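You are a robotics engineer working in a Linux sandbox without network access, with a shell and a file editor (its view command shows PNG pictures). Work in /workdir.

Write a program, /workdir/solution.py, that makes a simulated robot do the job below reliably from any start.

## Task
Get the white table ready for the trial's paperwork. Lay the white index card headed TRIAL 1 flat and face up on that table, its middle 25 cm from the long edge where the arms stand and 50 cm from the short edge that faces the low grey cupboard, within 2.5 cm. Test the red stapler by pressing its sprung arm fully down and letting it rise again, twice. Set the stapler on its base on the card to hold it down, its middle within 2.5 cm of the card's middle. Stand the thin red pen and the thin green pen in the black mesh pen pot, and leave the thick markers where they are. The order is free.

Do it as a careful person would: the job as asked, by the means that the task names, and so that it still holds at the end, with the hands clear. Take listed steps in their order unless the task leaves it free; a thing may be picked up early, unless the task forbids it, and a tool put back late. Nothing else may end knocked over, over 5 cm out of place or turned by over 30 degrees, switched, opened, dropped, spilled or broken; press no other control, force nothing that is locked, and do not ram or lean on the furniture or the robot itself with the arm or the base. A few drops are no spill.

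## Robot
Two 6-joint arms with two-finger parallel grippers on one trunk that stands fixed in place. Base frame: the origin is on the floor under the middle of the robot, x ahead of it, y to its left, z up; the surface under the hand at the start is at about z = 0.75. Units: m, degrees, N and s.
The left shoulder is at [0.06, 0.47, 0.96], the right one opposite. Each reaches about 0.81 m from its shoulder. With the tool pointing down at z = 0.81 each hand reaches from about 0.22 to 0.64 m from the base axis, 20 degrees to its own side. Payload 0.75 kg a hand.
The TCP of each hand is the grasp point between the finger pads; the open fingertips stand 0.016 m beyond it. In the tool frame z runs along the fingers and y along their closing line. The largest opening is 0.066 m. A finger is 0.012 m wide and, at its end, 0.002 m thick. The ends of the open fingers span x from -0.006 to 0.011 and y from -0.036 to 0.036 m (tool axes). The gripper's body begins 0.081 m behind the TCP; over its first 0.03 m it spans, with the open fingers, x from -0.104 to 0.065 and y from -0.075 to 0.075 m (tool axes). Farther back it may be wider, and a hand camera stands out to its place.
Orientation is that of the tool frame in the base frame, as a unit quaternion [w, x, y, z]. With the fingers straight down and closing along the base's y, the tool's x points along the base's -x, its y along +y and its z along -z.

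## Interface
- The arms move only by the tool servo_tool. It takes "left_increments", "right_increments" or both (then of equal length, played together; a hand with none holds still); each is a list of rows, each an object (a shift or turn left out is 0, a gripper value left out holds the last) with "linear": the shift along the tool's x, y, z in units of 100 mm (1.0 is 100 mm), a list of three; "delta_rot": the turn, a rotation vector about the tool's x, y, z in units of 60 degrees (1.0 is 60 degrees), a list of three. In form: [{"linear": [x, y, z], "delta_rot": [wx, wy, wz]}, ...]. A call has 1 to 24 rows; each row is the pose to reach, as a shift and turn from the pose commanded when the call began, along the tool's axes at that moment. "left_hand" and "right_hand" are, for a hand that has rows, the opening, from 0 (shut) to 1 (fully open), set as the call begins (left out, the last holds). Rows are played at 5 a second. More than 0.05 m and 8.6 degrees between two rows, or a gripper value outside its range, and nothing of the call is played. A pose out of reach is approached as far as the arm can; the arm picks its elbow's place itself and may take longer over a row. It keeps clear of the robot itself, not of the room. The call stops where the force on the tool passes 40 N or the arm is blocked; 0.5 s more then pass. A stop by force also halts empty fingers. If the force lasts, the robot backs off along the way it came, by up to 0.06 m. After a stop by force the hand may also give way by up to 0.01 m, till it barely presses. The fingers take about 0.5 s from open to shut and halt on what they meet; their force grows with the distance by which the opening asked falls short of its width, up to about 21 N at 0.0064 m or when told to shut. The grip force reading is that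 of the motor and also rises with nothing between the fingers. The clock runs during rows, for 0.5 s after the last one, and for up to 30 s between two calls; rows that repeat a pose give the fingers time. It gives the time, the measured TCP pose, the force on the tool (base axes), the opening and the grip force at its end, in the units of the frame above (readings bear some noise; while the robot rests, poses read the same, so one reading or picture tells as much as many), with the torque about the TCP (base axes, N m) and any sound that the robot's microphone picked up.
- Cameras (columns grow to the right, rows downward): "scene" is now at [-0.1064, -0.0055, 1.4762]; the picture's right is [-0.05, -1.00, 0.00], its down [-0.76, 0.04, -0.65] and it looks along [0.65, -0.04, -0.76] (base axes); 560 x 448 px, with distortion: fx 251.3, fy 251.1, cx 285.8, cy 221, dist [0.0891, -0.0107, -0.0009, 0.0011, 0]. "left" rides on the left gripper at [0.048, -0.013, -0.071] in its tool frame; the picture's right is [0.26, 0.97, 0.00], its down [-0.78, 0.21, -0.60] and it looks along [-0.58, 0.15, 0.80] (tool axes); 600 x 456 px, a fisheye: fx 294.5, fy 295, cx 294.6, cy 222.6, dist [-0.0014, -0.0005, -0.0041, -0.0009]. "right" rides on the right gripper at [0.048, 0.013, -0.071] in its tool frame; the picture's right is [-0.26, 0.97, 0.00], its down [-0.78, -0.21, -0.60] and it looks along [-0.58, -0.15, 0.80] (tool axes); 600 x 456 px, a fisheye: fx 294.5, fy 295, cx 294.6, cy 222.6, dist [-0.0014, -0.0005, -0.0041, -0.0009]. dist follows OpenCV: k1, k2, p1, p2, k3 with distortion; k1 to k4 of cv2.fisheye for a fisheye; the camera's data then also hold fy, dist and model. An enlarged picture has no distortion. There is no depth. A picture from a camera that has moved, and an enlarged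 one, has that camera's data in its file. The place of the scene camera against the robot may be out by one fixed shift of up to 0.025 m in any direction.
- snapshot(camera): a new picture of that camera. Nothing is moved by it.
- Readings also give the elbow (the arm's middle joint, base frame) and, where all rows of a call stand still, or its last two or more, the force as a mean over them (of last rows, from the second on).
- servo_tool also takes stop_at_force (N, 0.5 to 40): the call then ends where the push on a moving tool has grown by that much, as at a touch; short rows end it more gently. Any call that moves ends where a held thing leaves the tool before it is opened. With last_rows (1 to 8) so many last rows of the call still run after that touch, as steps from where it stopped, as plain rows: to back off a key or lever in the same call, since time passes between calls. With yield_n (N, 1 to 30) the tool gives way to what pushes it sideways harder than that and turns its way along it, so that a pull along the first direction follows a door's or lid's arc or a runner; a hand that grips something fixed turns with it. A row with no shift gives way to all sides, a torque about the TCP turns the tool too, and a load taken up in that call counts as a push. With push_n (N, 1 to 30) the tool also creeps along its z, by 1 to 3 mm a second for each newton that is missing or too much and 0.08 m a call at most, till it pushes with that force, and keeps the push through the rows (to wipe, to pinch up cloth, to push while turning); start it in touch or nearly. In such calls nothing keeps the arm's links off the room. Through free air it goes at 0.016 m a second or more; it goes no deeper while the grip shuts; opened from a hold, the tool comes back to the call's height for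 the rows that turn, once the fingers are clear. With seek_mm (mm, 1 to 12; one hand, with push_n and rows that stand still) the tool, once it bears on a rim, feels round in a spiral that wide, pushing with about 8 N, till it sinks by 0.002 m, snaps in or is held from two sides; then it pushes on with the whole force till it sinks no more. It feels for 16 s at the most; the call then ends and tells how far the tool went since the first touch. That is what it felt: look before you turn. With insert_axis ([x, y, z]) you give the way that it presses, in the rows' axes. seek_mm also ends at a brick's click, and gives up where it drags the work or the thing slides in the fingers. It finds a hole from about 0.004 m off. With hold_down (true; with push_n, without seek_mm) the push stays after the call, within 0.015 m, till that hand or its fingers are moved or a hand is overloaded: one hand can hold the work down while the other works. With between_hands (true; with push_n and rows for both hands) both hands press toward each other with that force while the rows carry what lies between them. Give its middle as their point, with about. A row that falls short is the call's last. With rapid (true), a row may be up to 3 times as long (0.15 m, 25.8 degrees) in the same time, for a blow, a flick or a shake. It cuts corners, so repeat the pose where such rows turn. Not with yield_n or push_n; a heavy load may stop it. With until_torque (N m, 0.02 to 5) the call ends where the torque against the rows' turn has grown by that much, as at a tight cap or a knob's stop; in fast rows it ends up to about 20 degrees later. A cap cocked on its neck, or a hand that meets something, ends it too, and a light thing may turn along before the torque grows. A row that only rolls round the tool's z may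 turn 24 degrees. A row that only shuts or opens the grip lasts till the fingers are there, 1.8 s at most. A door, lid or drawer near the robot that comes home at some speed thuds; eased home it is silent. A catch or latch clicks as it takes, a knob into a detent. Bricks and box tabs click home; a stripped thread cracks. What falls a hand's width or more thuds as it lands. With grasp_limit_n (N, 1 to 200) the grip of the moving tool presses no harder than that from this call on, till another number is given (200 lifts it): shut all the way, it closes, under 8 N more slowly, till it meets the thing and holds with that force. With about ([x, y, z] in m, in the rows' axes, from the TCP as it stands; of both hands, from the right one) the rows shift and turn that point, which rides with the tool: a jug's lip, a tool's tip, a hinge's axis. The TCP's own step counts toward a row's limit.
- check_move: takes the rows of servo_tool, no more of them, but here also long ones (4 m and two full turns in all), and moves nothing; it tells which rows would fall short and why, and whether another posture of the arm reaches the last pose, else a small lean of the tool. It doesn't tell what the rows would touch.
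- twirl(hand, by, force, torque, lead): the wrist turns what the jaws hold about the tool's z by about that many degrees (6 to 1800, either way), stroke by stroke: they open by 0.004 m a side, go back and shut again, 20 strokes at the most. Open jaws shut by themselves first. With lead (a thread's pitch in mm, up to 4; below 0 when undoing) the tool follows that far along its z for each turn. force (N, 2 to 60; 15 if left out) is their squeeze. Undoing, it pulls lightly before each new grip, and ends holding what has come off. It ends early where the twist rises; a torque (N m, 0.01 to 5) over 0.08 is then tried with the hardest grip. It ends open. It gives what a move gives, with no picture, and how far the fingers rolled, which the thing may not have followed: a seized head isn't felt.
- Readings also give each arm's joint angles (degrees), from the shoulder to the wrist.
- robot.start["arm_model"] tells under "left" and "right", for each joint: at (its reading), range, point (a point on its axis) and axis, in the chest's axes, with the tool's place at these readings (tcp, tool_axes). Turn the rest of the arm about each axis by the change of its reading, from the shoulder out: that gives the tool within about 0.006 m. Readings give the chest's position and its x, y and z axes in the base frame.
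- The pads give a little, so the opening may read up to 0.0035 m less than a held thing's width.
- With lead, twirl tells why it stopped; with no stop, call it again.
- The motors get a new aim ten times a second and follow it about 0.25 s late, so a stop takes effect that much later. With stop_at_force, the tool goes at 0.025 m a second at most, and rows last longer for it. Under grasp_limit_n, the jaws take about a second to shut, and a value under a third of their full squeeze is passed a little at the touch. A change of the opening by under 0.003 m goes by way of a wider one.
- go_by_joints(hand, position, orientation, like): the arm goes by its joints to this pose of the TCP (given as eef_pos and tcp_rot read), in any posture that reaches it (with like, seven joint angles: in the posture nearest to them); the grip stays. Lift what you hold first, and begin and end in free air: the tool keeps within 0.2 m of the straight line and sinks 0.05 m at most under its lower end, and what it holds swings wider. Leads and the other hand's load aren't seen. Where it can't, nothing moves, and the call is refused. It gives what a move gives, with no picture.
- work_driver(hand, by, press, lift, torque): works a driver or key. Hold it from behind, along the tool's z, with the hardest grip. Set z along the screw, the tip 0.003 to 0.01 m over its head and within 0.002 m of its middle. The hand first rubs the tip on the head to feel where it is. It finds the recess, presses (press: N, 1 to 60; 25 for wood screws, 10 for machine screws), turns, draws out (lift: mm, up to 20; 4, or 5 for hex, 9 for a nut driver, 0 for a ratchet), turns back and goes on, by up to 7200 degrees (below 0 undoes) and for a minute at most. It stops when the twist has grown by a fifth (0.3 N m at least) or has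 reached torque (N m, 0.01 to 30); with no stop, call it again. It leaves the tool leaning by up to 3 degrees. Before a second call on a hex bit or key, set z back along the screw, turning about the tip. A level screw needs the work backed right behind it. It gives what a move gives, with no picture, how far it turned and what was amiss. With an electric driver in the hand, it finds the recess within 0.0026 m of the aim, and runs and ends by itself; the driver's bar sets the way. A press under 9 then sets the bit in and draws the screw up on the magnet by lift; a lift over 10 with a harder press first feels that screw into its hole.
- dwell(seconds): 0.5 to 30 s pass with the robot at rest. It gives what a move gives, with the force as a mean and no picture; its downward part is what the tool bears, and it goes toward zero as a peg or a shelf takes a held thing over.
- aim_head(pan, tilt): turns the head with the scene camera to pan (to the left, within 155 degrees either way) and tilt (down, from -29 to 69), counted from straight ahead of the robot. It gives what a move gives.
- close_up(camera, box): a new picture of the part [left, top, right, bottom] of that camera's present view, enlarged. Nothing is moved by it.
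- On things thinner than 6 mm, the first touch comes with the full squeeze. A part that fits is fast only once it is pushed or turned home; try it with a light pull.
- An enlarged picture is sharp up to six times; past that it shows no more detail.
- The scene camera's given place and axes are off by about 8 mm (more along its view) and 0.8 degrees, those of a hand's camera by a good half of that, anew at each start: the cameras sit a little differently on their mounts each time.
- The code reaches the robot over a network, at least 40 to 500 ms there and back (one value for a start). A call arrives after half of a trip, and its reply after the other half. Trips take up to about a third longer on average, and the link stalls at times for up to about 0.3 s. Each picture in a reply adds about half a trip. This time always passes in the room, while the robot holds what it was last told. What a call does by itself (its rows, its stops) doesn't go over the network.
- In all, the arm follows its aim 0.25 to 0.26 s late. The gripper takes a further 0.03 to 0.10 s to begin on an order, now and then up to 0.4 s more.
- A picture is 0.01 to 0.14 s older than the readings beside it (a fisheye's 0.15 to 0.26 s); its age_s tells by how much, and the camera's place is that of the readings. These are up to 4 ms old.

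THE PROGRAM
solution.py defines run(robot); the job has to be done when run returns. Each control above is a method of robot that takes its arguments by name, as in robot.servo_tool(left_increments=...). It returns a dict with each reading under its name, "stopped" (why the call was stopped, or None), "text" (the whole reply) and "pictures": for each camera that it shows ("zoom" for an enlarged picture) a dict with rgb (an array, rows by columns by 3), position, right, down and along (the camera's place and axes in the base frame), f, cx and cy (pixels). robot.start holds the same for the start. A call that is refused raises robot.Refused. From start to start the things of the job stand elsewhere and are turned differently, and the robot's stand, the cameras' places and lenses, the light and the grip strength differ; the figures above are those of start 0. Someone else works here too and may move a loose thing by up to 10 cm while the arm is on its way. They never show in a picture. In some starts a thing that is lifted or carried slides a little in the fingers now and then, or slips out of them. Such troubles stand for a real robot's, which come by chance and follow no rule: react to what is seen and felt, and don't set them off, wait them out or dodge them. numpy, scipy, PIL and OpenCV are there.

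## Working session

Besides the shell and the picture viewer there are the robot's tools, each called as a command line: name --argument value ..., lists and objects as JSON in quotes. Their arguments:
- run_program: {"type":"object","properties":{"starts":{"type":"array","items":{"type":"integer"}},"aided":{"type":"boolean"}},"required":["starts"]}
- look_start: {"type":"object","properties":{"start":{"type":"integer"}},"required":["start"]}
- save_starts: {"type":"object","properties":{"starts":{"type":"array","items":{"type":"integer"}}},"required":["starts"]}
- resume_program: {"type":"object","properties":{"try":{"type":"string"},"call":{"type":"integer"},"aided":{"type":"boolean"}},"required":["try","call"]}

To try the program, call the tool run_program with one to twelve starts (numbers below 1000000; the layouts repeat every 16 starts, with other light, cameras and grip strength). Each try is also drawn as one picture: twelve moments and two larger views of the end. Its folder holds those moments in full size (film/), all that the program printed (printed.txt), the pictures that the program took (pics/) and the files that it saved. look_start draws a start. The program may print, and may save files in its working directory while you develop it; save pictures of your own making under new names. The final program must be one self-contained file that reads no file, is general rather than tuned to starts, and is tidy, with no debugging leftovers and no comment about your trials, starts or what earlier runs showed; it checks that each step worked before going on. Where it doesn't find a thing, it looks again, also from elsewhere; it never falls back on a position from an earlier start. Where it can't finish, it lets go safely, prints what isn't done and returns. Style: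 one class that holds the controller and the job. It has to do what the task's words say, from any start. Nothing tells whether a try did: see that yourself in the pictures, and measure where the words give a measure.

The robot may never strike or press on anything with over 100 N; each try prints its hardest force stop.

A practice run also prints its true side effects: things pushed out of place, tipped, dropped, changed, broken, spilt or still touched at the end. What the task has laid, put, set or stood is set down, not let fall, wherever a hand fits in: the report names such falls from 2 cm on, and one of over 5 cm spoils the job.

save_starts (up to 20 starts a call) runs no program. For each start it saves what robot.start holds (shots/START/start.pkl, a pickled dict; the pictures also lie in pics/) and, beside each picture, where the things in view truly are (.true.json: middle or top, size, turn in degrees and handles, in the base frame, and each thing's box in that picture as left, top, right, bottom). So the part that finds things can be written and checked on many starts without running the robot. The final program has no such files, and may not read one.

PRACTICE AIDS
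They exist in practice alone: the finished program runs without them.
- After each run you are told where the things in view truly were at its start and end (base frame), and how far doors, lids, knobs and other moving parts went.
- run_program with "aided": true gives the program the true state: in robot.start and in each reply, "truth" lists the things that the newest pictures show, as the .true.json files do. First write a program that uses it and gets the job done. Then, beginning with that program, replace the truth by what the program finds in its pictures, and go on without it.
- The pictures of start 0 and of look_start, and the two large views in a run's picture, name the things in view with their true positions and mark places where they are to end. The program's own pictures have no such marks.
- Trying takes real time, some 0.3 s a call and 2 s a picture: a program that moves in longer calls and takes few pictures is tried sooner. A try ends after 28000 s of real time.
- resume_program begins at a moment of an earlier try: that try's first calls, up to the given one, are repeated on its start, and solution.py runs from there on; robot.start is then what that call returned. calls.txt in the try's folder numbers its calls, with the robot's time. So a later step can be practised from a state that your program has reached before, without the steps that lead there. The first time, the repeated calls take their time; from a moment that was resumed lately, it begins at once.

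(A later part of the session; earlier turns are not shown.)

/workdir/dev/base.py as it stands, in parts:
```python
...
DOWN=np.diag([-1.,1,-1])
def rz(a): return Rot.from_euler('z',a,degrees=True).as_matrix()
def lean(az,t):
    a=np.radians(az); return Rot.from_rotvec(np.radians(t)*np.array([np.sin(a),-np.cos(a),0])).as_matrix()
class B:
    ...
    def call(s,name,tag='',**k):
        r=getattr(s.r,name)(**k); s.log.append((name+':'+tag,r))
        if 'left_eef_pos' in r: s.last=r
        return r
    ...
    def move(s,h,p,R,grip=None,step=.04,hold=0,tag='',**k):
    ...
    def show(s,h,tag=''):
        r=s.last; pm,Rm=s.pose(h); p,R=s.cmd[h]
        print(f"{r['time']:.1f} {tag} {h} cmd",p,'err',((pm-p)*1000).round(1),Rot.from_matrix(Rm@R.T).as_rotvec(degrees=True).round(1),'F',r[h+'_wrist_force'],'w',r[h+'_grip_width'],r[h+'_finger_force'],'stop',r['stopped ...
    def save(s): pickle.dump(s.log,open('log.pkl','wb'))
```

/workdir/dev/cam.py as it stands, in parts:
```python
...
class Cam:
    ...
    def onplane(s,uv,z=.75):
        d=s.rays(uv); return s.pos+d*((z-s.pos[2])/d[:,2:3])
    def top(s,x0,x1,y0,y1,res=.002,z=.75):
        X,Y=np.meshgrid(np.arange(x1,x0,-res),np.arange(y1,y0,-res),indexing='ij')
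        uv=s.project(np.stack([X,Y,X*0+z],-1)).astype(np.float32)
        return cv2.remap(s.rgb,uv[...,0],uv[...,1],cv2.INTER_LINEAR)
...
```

View /workdir/dev/a.png

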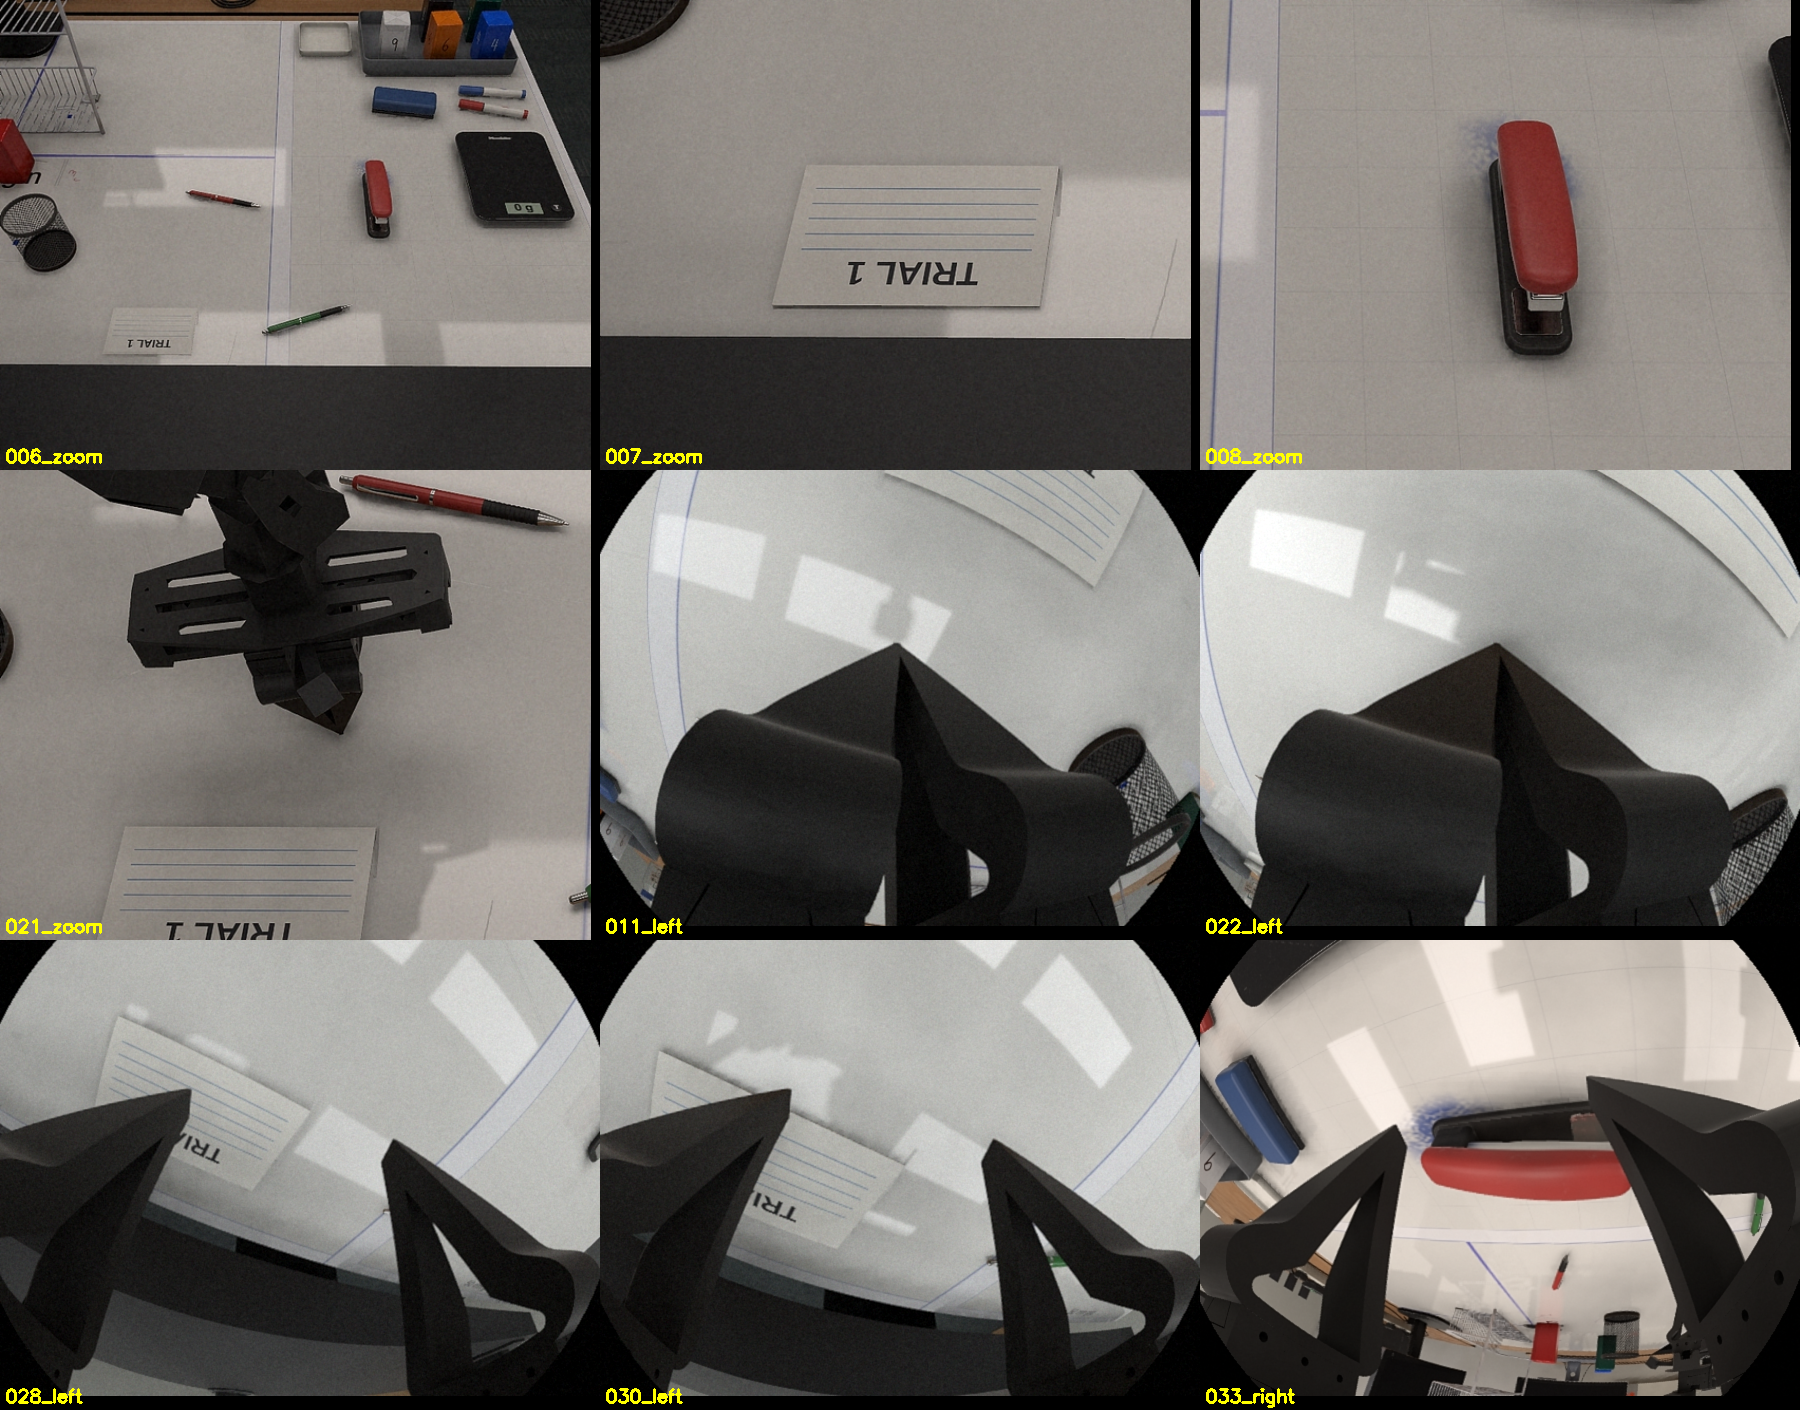

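```bash
cd /workdir; cat > dev/t3.py <<'E'
import sys; sys.path.insert(0,'dev')
from cam import *
np.set_printoptions(precision=4,suppress=True)
def L(n,d='runs/003_start0'):
    import glob
    f=glob.glob(f'{d}/pics/{n:03d}_*.png')[0]; p=json.load(open(f[:-4]+'.json')); p['rgb']=cv2.imread(f)[:,:,::-1].copy(); return Cam(p)
if __name__=='__main__':
    k=445/470
    c=L(7); print('card',c.onplane(np.array([[806-600,166],[1060-600,167],[1041-600,306],[773-600,306]])*k,.752))
    c=L(21); print('card',c.onplane(np.array([[124,827-470],[376,828-470]])*k,.752),'tip',c.onplane(np.array([[341,735-470]])*k))
    print('pen',c.onplane(np.array([[340,479-470],[569,524-470]])*k,.755))
    c=L(8); print('st',c.onplane(np.array([[1540-1200,355]])*k,.75))
    c=L(6); print('far',c.onplane(np.array([[100,21],[350,21]])*k),'right',c.onplane(np.array([[521,30],[590,172]])*k),'plat',c.onplane(np.array([[100,365]])*k))
    a=L(5).top(0,1.2,-.7,.8,.002)
    cv2.imwrite('dev/a.png',np.hstack([a,cv2.resize(L(28).top(0.05,.5,-.05,.4,.001),(600,600))])[:,:,::-1])
    for s,r in pickle.load(open('runs/003_start0/log.pkl','rb'))[17:20]:
        print(s,r.get('left_eef_pos'),r.get('left_joint angles'))
E
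python3 dev/t3.py
```

```text
card [[0.3062 0.2801 0.752 ]
 [0.3055 0.151  0.752 ]
 [0.2294 0.1515 0.752 ]
 [0.2294 0.2799 0.752 ]]
card [[0.3065 0.2805 0.752 ]
 [0.3059 0.1515 0.752 ]] tip [[0.3639 0.177  0.75  ]]
pen [[0.5443 0.1996 0.755 ]
 [0.5085 0.0605 0.755 ]]
st [[ 0.4432 -0.1411  0.75  ]]
far [[ 1.1197  0.4846  0.75  ]
 [ 1.1194 -0.1335  0.75  ]] right [[ 1.0791 -0.5458  0.75  ]
 [ 0.5991 -0.5511  0.75  ]] plat [[0.2142 0.281  0.75  ]]
servo_tool: [0.373, 0.1974, 0.764] [41.1, 31.8, 0.0, 105.3, 0.1, 42.2, 40.9]
close_up:tip None None
snapshot: None None
```

View /workdir/dev/a.png

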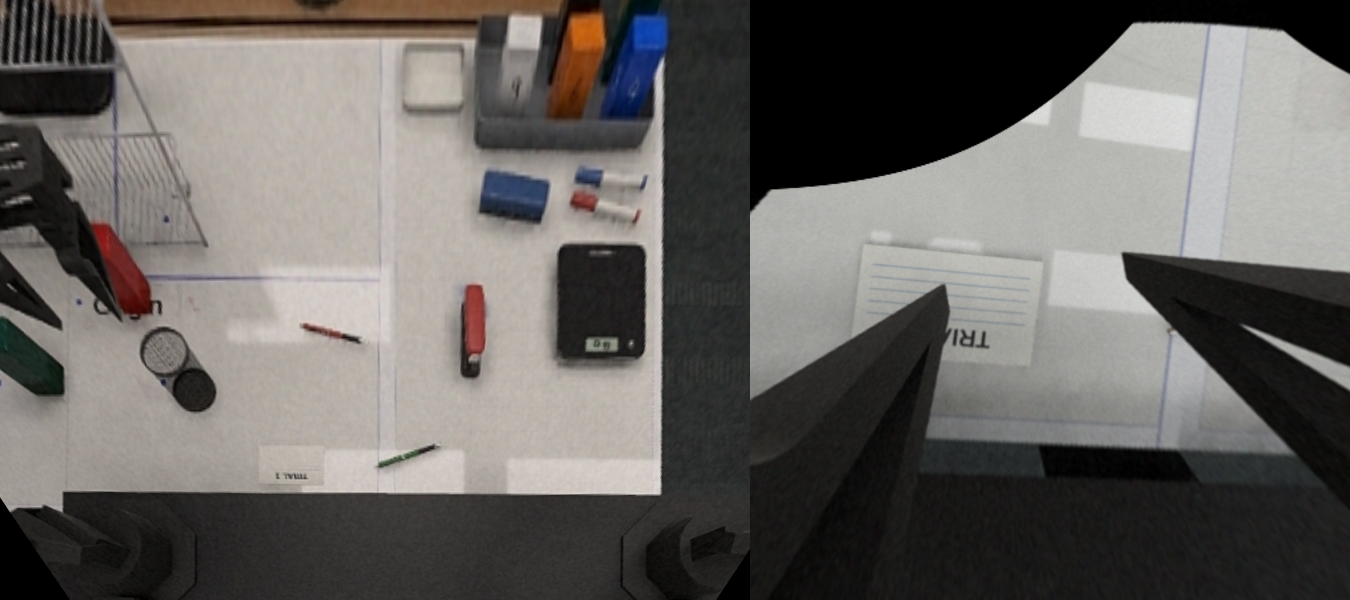

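```bash
cd /workdir; cat > dev/kin.py <<'E'
def ry(a): return Rot.from_euler('y',a,degrees=True).as_matrix()
SIDE={'left':-1,'right':1}
def fk(h,q):
    s=SIDE[h]; S=np.array([.06,-.47*s,.96]); A=rz(s*q[0]); Bm=A@ry(q[1]); C=Bm@ry(q[2])
    R=C@rz(s*q[3])@ry(q[4])@rz(s*q[5])
    return S+Bm@[.0596,0,.3]+C[:,2]*.3+R[:,2]*.1997,R
def ik(h,p,R):
    s=SIDE[h]; w=np.array(p)-.1997*R[:,2]-[.06,-.47*s,.96]
    az=np.degrees(np.arctan2(w[1],w[0])); d=np.linalg.norm(w); l1=np.hypot(.0596,.3); l2=.3; off=np.degrees(np.arctan2(.0596,.3))
    if d>.595: return []
    bend=np.degrees(np.arccos((d*d-l1*l1-l2*l2)/(2*l1*l2))); a=np.degrees(np.arccos((d*d+l1*l1-l2*l2)/(2*l1*d)))
    q2=np.degrees(np.arctan2(np.hypot(*w[:2]),w[2]))-a-off; q4=bend+off
    M=(rz(az)@ry(q2+q4)).T@R
    e=Rot.from_matrix(M).as_euler('ZYZ',degrees=True); out=[]
    for a,b,c in (e,(e[0]+180,-e[1],e[2]+180)):
        q=(np.array([s*az,q2,q4,s*a,b,s*c])+180)%360-180
        if q[1]<68 and abs(q[3])<150 and abs(q[5])<170 and -100<q[4]<120: out.append(q)
    return out
E
cat > dev/e2.py <<'E'
def run(robot):
    b=B(robot); rng=np.random.default_rng(1)
    card=np.array([t for t in robot.start['truth'] if t['name']=='trial card'][0]['centre'])
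    def joints(h): return np.delete(b.last[h+'_joint angles'],2)
    def go(h,q,tag=''):
        p,R=fk(h,q)
        r=b.call('go_by_joints',tag,hand=h,position=list(p),orientation=list(Rot.from_matrix(R).as_quat(scalar_first=True)),like=list(np.insert(q,2,0.)))
        b.cmd[h]=(p,R); b.show(h,'go'); print('   q',q.round(0),joints(h))
    try:
        for h in('left','right'): go(h,np.array([0,-35,105,0,100,0.]))
        b.call('aim_head',pan=60,tilt=45); b.call('snapshot',camera='scene')
        go('left',np.array([30,10,70,0,100,0.])); b.call('snapshot',camera='scene')
        b.call('aim_head',pan=0,tilt=52)
        for h in('left','right'):
            n=0
            while n<10:
                R=lean(rng.uniform(-180,180),rng.uniform(0,45))@rz(rng.uniform(-180,180))@DOWN
                p=card-R@np.array([.005,0,.10])
                if p[2]<.82 or (p+R@[-.104,0,-.081])[2]<.84: continue
                qs=ik(h,p,R); q2=ik(h,p+[0,0,.12],R)
                if not qs or not q2: continue
                q=min(q2,key=lambda q:abs(q[3]))
                if min(abs(x-q).max() for x in qs)>40: continue
                n+=1
                try: go(h,q)
                except robot.Refused as e: print('refused',e); continue
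                b.move(h,p,R,hold=3,tag='look'); b.call('snapshot','look',camera=h)
                b.move(h,p+[0,0,.12],R)
            go(h,np.array([0,-35,105,0,100,0.]))
    finally: b.save()
E
cat dev/cam.py dev/base.py dev/kin.py dev/e2.py > solution.py
```

```text
(no output)
```

run_program --starts '[5,9,2]' --aided true

```text
start 5: the program ran to its end; ended at 130 s after 89 calls; force stops 0; side effects: none; picture: runs/004_start5/film.png
truly, at the start (base frame, m): trial card middle [0.334, 0.101, 0.751], turned 90.0 degrees; work table top [0.43, 0.31, 0.75], turned 0.0 degrees; stapler arm middle [0.631, -0.137, 0.791], turned to -0.0 degrees (shut 0.0, open 9.0); stapler middle [0.63, -0.137, 0.766], turned 0.0 degrees; pen middle [0.616, 0.185, 0.755], turned 156.0 degrees; pen pot middle [0.619, 0.292, 0.799], turned 134.0 degrees; pen middle [0.233, -0.117, 0.755], turned 79.0 degrees
truly, at the end (base frame, m): trial card middle [0.334, 0.101, 0.751], turned 90.0 degrees; work table top [0.43, 0.31, 0.75], turned 0.0 degrees; stapler arm middle [0.631, -0.137, 0.791], turned to -0.0 degrees (shut 0.0, open 9.0); stapler middle [0.63, -0.137, 0.766], turned 0.0 degrees; pen middle [0.616, 0.185, 0.755], turned 156.0 degrees; pen pot middle [0.619, 0.292, 0.799], turned 134.0 degrees; pen middle [0.233, -0.117, 0.755], turned 79.0 degrees; block middle [0.432, 0.609, 0.803], turned 1.0 degrees; kitchen scale tare button middle [0.494, -0.425, 0.769], slid to -0.0 (shut 0.0, open 0.002)
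truly, parts that move: stapler arm turns from 0 (shut) to 9 (open) degrees: -0 at the start, -0 to -0 on the way, -0 at the end; kitchen scale tare button slides from 0 (shut) to 2 (open) mm: -0 at the start, -0 to -0 on the way, -0 at the end
0.7, 0.8, -6.6] w 0.066 0.2 stop None []
102.2 go right cmd [0.2774 0.094  0.9533] err [ 0.1 -2.  -9.6] [-1.1  0.6  0.1] F [-5.1, -28.5, -3.2] w 0.066 0.1 stop None []
   q [ 80.  50.  38. -35.  84. 155.] [ 79.5  50.8  38.5 -34.2  84.3 154.4]
104.2 look right cmd [0.2774 0.094  0.8333] err [ 0.4 -2.2 -4.6] [-0.7  0.4 -0.2] F [1.2, 0.8, 4.8] w 0.066 0.1 stop None []
105.7  right cmd [0.2774 0.094  0.9533] err [  0.3  -2.6 -33.3] [-3.4  0.5 -0.1] F [-0.7, -0.3, -6.5] w 0.066 0.0 stop None []
107.7 go right cmd [0.302  0.0646 0.9586] err [ -1.5  -0.3 -27.6] [-2.7  1.2 -0.2] F [7.7, 21.7, -0.4] w 0.066 0.1 stop None []
   q [ 70.  29.  73. -16.  50.  70.] [ 70.   31.9  72.8 -16.3  50.6  69.7]
109.7 look right cmd [0.302  0.0646 0.8386] err [-1.  -2.1 -4.6] [-0.7  0.4 -0.2] F [1.4, 3.0, 5.0] w 0.066 0.0 stop None []
111.2  right cmd [0.302  0.0646 0.9586] err [ -2.   -4.  -32.2] [-3.   1.3 -0.2] F [-0.4, -0.9, -7.6] w 0.066 0.0 stop None []
113.2 go right cmd [0.3324 0.0624 0.9634] err [-1.7 -1.7 -9.2] [-1.1  0.3  0.4] F [-12.9, -21.6, -5.2] w 0.066 0.1 stop None []
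   q [ 60.  40.  50.  10.  73. 163.] [ 59.8  40.3  51.   10.   72.6 162.4]
115.3 look right cmd [0.3324 0.0624 0.8434] err [-1.4 -2.  -4.2] [-0.8  0.3  0.1] F [1.8, 3.9, 5.5] w 0.066 0.1 stop None []
116.8  right cmd [0.3324 0.0624 0.9634] err [ -3.3  -3.8 -34.1] [-2.8  1.8  0.3] F [-0.4, -0.3, -7.3] w 0.066 0.0 stop None []
119.2 go right cmd [0.2901 0.0676 0.9545] err [  0.7  -2.6 -27.1] [-2.6  1.2 -0.4] F [6.1, 20.1, -1.6] w 0.066 0.0 stop None []
   q [ 74.  28.  77. -28.  47.  41.] [ 73.4  31.1  76.9 -27.5  47.7  40.8]
121.1 look right cmd [0.2901 0.0676 0.8345] err [-0.1 -3.9 -2.6] [-0.7  0.3 -0.3] F [0.6, 3.7, 5.1] w 0.066 0.0 stop None []
122.6  right cmd [0.2901 0.0676 0.9545] err [ -1.3  -4.3 -33.2] [-3.1  0.9  0. ] F [0.4, -0.7, -8.0] w 0.066 0.1 stop None []
124.3 go right cmd [0.3439 0.0641 0.9635] err [-1.8 -1.6 -9.6] [-1.1  0.3 -0.1] F [-14.2, -21.1, -4.9] w 0.066 0.0 stop None []
   q [57. 41. 49. 16. 72. 14.] [57.1 41.6 49.8 16.  72.2 14.4]
126.4 look right cmd [0.3439 0.0641 0.8435] err [-2.1 -2.1 -5.6] [-0.6  0.3  0. ] F [1.6, 2.2, 4.2] w 0.066 0.0 stop None []
127.9  right cmd [0.3439 0.0641 0.9635] err [ -3.   -1.4 -35.3] [-2.8  1.7  0.3] F [-1.1, -0.2, -7.3] w 0.066 0.0 stop None []
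130.2 go right cmd [ 0.2533 -0.47    1.1459] err [ 3.4  1.1 -2.4] [0.3 0.6 0.3] F [7.4, 1.6, 7.6] w 0.066 0.1 stop None []
   q [  0. -35. 105.   0. 100.   0.] [  0.  -34.1 104.9   0.3  99.9  -0.2]

start 9: the program ran to its end; ended at 126 s after 89 calls; force stops 0; side effects: none; picture: runs/004_start9/film.png
truly, at the start (base frame, m): trial card middle [0.383, 0.019, 0.751], turned 90.0 degrees; work table top [0.48, 0.36, 0.75], turned 0.0 degrees; stapler arm middle [0.544, -0.079, 0.791], turned to -0.0 degrees (shut 0.0, open 9.0); stapler middle [0.543, -0.079, 0.766], turned 0.0 degrees; pen middle [0.433, 0.192, 0.755], turned 21.0 degrees; pen pot middle [0.614, 0.314, 0.799], turned 65.0 degrees; pen middle [0.27, -0.131, 0.755], turned -74.0 degrees; kitchen scale tare button middle [0.544, -0.375, 0.769], slid to -0.0 (shut 0.0, open 0.002)
truly, at the end (base frame, m): trial card middle [0.383, 0.019, 0.751], turned 90.0 degrees; work table top [0.48, 0.36, 0.75], turned 0.0 degrees; stapler arm middle [0.544, -0.079, 0.791], turned to -0.0 degrees (shut 0.0, open 9.0); stapler middle [0.543, -0.079, 0.766], turned 0.0 degrees; pen middle [0.433, 0.192, 0.755], turned 21.0 degrees; pen pot middle [0.614, 0.314, 0.799], turned 65.0 degrees; pen middle [0.27, -0.131, 0.755], turned -74.0 degrees
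truly, parts that move: stapler arm turns from 0 (shut) to 9 (open) degrees: -0 at the start, -0 to -0 on the way, -0 at the end; kitchen scale tare button slides from 0 (shut) to 2 (open) mm: -0 at the start, -0 to -0 on the way, -0 at the end
  0.9619] err [  0.2  -1.1 -25.4] [-2.2  1.9 -0.3] F [14.6, 19.4, 0.8] w 0.066 0.1 stop None []
   q [  54.   24.   78.    7.   56. -156.] [  53.9   26.8   77.9    6.7   56.4 -156.2]
96.1 look right cmd [ 0.3645 -0.0186  0.8419] err [ 0.1 -1.7 -1.1] [-0.3  0.4  0.1] F [2.3, 3.6, 5.9] w 0.066 0.1 stop None []
97.4  right cmd [ 0.3645 -0.0186  0.9619] err [ -0.9  -2.2 -31. ] [-2.5  2.1  0.3] F [-1.0, -0.2, -9.0] w 0.066 0.1 stop None []
102.2 go right cmd [0.3264 0.012  0.9533] err [-0.2 -2.9 -8.3] [-1.   0.7 -0.1] F [-6.1, -22.7, -2.5] w 0.066 0.0 stop None []
   q [ 72.  32.  71. -36.  68. 157.] [ 72.3  32.1  72.  -35.5  67.9 157.2]
104.0 look right cmd [0.3264 0.012  0.8333] err [ 0.2 -2.2 -1.7] [-0.2  0.4 -0.4] F [1.9, 4.7, 5.2] w 0.066 0.1 stop None []
105.3  right cmd [0.3264 0.012  0.9533] err [ -1.2  -4.2 -31.4] [-3.   1.2 -0.2] F [-0.3, -2.7, -8.4] w 0.066 0.1 stop None []
107.2 go right cmd [ 0.3847 -0.0246  0.9611] err [ -3.1  -3.2 -31.8] [-2.9  2.1  0.6] F [-1.4, -0.3, -8.4] w 0.066 0.1 stop None []
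   q [ 48.  29.  70.  19.  66. 168.] [ 47.7  32.3  70.5  19.1  66.2 167.8]
109.1 look right cmd [ 0.3847 -0.0246  0.8411] err [-0.9 -1.  -2.5] [-0.2  0.3  0.1] F [3.2, 2.9, 6.8] w 0.066 0.0 stop None []
110.4  right cmd [ 0.3847 -0.0246  0.9611] err [ -4.   -3.2 -33.1] [-2.3  2.3  0.1] F [-1.9, -0.4, -8.4] w 0.066 0.0 stop None []
114.9 go right cmd [ 0.3945 -0.0057  0.9674] err [-0.6 -2.3 -8.6] [-0.9  0.8 -0.5] F [-21.4, -25.8, -7.7] w 0.066 0.0 stop None []
   q [  48.   45.   40.   17.   90. -122.] [  48.3   45.4   40.5   16.8   90.3 -121.4]
116.9 look right cmd [ 0.3945 -0.0057  0.8474] err [-0.3 -2.6 -2. ] [-0.5  0.2 -0.2] F [3.3, 1.9, 5.8] w 0.066 0.0 stop None []
118.2  right cmd [ 0.3945 -0.0057  0.9674] err [ -1.2  -1.1 -32.2] [-2.5  2.3 -0. ] F [-2.4, -2.3, -8.3] w 0.066 0.1 stop None []
121.3 go right cmd [ 0.351  -0.0174  0.9586] err [  0.6  -1.3 -24.3] [-2.5  1.5 -0. ] F [11.6, 18.9, -0.3] w 0.066 0.1 stop None []
   q [ 60.  19.  90. -12.  42.  59.] [ 59.9  21.5  89.4 -11.1  42.2  58.3]
123.1 look right cmd [ 0.351  -0.0174  0.8386] err [-0.5 -1.7 -1.9] [-0.4  0.3 -0.2] F [2.3, 3.2, 5.3] w 0.066 0.1 stop None []
124.4  right cmd [ 0.351  -0.0174  0.9586] err [ -3.3  -5.8 -30.7] [-2.8  1.7 -0. ] F [-1.5, -1.3, -9.6] w 0.066 0.0 stop None []
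126.3 go right cmd [ 0.2533 -0.47    1.1459] err [ 4.5  0.2 -2.8] [-0.   0.7  0.1] F [9.4, 0.9, 9.8] w 0.066 0.0 stop None []
   q [  0. -35. 105.   0. 100.   0.] [  0.  -33.9 104.8   0.   99.8  -0.2]

start 2: the program ran to its end; ended at 131 s after 89 calls; force stops 0; side effects: none; picture: runs/004_start2/film.png
truly, at the start (base frame, m): trial card middle [0.3, 0.178, 0.751], turned 90.0 degrees; work table top [0.38, 0.31, 0.75], turned 0.0 degrees; stapler arm middle [0.53, -0.043, 0.791], turned to -0.0 degrees (shut 0.0, open 9.0); stapler middle [0.529, -0.043, 0.766], turned 0.0 degrees; pen middle [0.461, 0.202, 0.755], turned 26.0 degrees; pen pot middle [0.42, 0.368, 0.799], turned 148.0 degrees; pen middle [0.302, -0.235, 0.755], turned 56.0 degrees; block middle [0.543, 0.517, 0.802], turned 0.0 degrees; kitchen scale middle [0.53, -0.37, 0.759], turned -90.0 degrees
truly, at the end (base frame, m): trial card middle [0.3, 0.178, 0.751], turned 90.0 degrees; work table top [0.38, 0.31, 0.75], turned 0.0 degrees; stapler arm middle [0.53, -0.043, 0.791], turned to -0.0 degrees (shut 0.0, open 9.0); stapler middle [0.529, -0.043, 0.766], turned 0.0 degrees; pen middle [0.461, 0.202, 0.755], turned 26.0 degrees; pen pot middle [0.42, 0.368, 0.799], turned 148.0 degrees; pen middle [0.302, -0.235, 0.755], turned 56.0 degrees; kitchen scale tare button middle [0.444, -0.425, 0.769], slid to -0.0 (shut 0.0, open 0.002); block middle [0.382, 0.69, 0.803], turned 1.0 degrees; block middle [0.543, 0.517, 0.802], turned 0.0 degrees
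truly, parts that move: stapler arm turns from 0 (shut) to 9 (open) degrees: -0 at the start, -0 to -0 on the way, -0 at the end; kitchen scale tare button slides from 0 (shut) to 2 (open) mm: -0 at the start, -0 to -0 on the way, -0 at the end
 go right cmd [0.2639 0.1431 0.9576] err [ -0.2  -2.4 -14.5] [-1.7  0.6  0.2] F [-7.6, -30.9, -6.8] w 0.066 0.0 stop None []
   q [  75.   48.   38.  -14.   69. -114.] [  75.4   49.    39.   -13.2   69.3 -114.4]
101.9 look right cmd [0.2639 0.1431 0.8376] err [ 0.9  0.3 -4. ] [-0.6  0.2 -0. ] F [2.1, 6.3, 5.9] w 0.066 0.0 stop None []
103.4  right cmd [0.2639 0.1431 0.9576] err [ -0.8  -4.6 -39.6] [-3.4  0.9 -0.1] F [-1.0, -3.5, -8.2] w 0.066 0.0 stop None []
105.1 go right cmd [0.3164 0.1257 0.9548] err [ -1.4  -1.5 -11.6] [-1.4 -0.2  0.4] F [-16.6, -24.5, -4.2] w 0.066 0.1 stop None []
   q [ 59.  51.  36.  29.  72. -95.] [ 58.9  51.8  36.2  27.9  71.9 -95. ]
107.0 look right cmd [0.3164 0.1257 0.8348] err [-0.3 -0.6 -5.1] [-0.6 -0.   0.2] F [3.9, 6.1, 5.5] w 0.066 0.0 stop None []
108.7  right cmd [0.3164 0.1257 0.9548] err [ -2.5  -1.7 -38.6] [-3.   1.6  0.3] F [-3.9, -5.6, -9.1] w 0.066 0.0 stop None []
110.4 go right cmd [0.2729 0.1289 0.954 ] err [  1.   -1.8 -32.4] [-2.9  1.3 -0.3] F [10.4, 30.2, 0.9] w 0.066 0.1 stop None []
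   q [  72.   39.   57.   -7.   54. -164.] [  72.    42.1   56.5   -6.7   54.  -164.2]
112.5 look right cmd [0.2729 0.1289 0.834 ] err [ 1.4 -2.4 -3.1] [-0.6  0.2 -0. ] F [1.4, 2.6, 4.3] w 0.066 0.1 stop None []
114.1  right cmd [0.2729 0.1289 0.954 ] err [ -0.4  -5.8 -37.1] [-3.4  1.1  0.1] F [-0.9, -3.9, -8.5] w 0.066 0.0 stop None []
118.9 go right cmd [0.2619 0.1206 0.9436] err [  0.9  -2.3 -30. ] [-2.9  0.9 -0.2] F [5.9, 24.5, -1.4] w 0.066 0.0 stop None []
   q [ 76.  33.  75. -28.  36. 148.] [ 75.9  35.4  74.7 -27.4  35.9 147.3]
120.4 look right cmd [0.2619 0.1206 0.8236] err [ 0.9 -1.4  2.6] [-0.4  0.2 -0.4] F [0.8, 5.5, 4.3] w 0.066 0.1 stop None []
121.9  right cmd [0.2619 0.1206 0.9436] err [ -1.1  -2.4 -29.3] [-3.2  0.9  0.1] F [-0.5, -3.5, -8.6] w 0.066 0.1 stop None []
124.8 go right cmd [0.3283 0.1203 0.9478] err [ -2.3  -1.9 -11.7] [-1.3  0.6 -0.4] F [-16.7, -24.3, -3.1] w 0.066 0.1 stop None []
   q [ 56.  49.  43.  37.  67. -12.] [ 55.9  49.7  44.2  36.7  66.4 -11.7]
126.7 look right cmd [0.3283 0.1203 0.8278] err [-1.2 -1.4 -4.5] [-0.6  0.2  0.1] F [4.1, 4.7, 5.8] w 0.066 0.0 stop None []
128.2  right cmd [0.3283 0.1203 0.9478] err [ -3.6  -3.8 -40.2] [-3.   1.9  0.2] F [-3.6, -3.3, -8.0] w 0.066 0.1 stop None []
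130.7 go right cmd [ 0.2533 -0.47    1.1459] err [ 4.4  0.8 -2.3] [0.2 0.7 0.5] F [8.9, 0.9, 8.9] w 0.066 0.0 stop None []
   q [  0. -35. 105.   0. 100.   0.] [  0.  -33.9 104.7   0.2  99.9  -0.3]
```

```bash
cd /workdir; cat > dev/t4.py <<'E'
import sys; sys.path.insert(0,'dev')
from t3 import *
from base import *
from scipy.optimize import least_squares
from scipy.ndimage import map_coordinates
k=445/470
c=L(7); src=(np.array([[806-600,166],[1060-600,167],[1041-600,306],[773-600,306]])*k).astype(np.float32)
H=cv2.getPerspectiveTransform(src,np.float32([[0,0],[127*5,0],[127*5,76*5],[0,76*5]]))
t=cv2.warpPerspective(c.rgb,H,(127*5,76*5),flags=cv2.INTER_CUBIC)
cv2.imwrite('dev/card.png',t[:,:,::-1])
pr=t[:,100:500,0].mean(1); print([ (i/5) for i in range(3,240) if pr[i]==pr[max(0,i-10):i+10].min()])
row=t[:,:,0].astype(float); dk=row<75; ys,xs=np.nonzero(dk[240:360,50:600]); print('text',(ys.min()+240)/5,(ys.max()+240)/5,(xs.min()+50)/5,(xs.max()+50)/5)
ims=[]
for s in (5,2):
    log=pickle.load(open(f'runs/004_start{s}/log.pkl','rb'))
    ims+=[cv2.resize(r['pictures']['scene']['rgb'],(560,448)) for n,r in log[1:] if 'scene' in r.get('pictures',{})]
o=np.zeros((448,635,3),np.uint8); o[:380]=t
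cv2.imwrite('dev/a.png',np.vstack([np.hstack(ims[:2]+[o]),np.hstack(ims[2:]+[o*0])])[:,:,::-1])
E
python3 dev/t4.py
```

```text
[6.8, 12.4, 20.8, 29.2, 37.6, 46.0]
text 52.8 64.8 31.2 94.6
```

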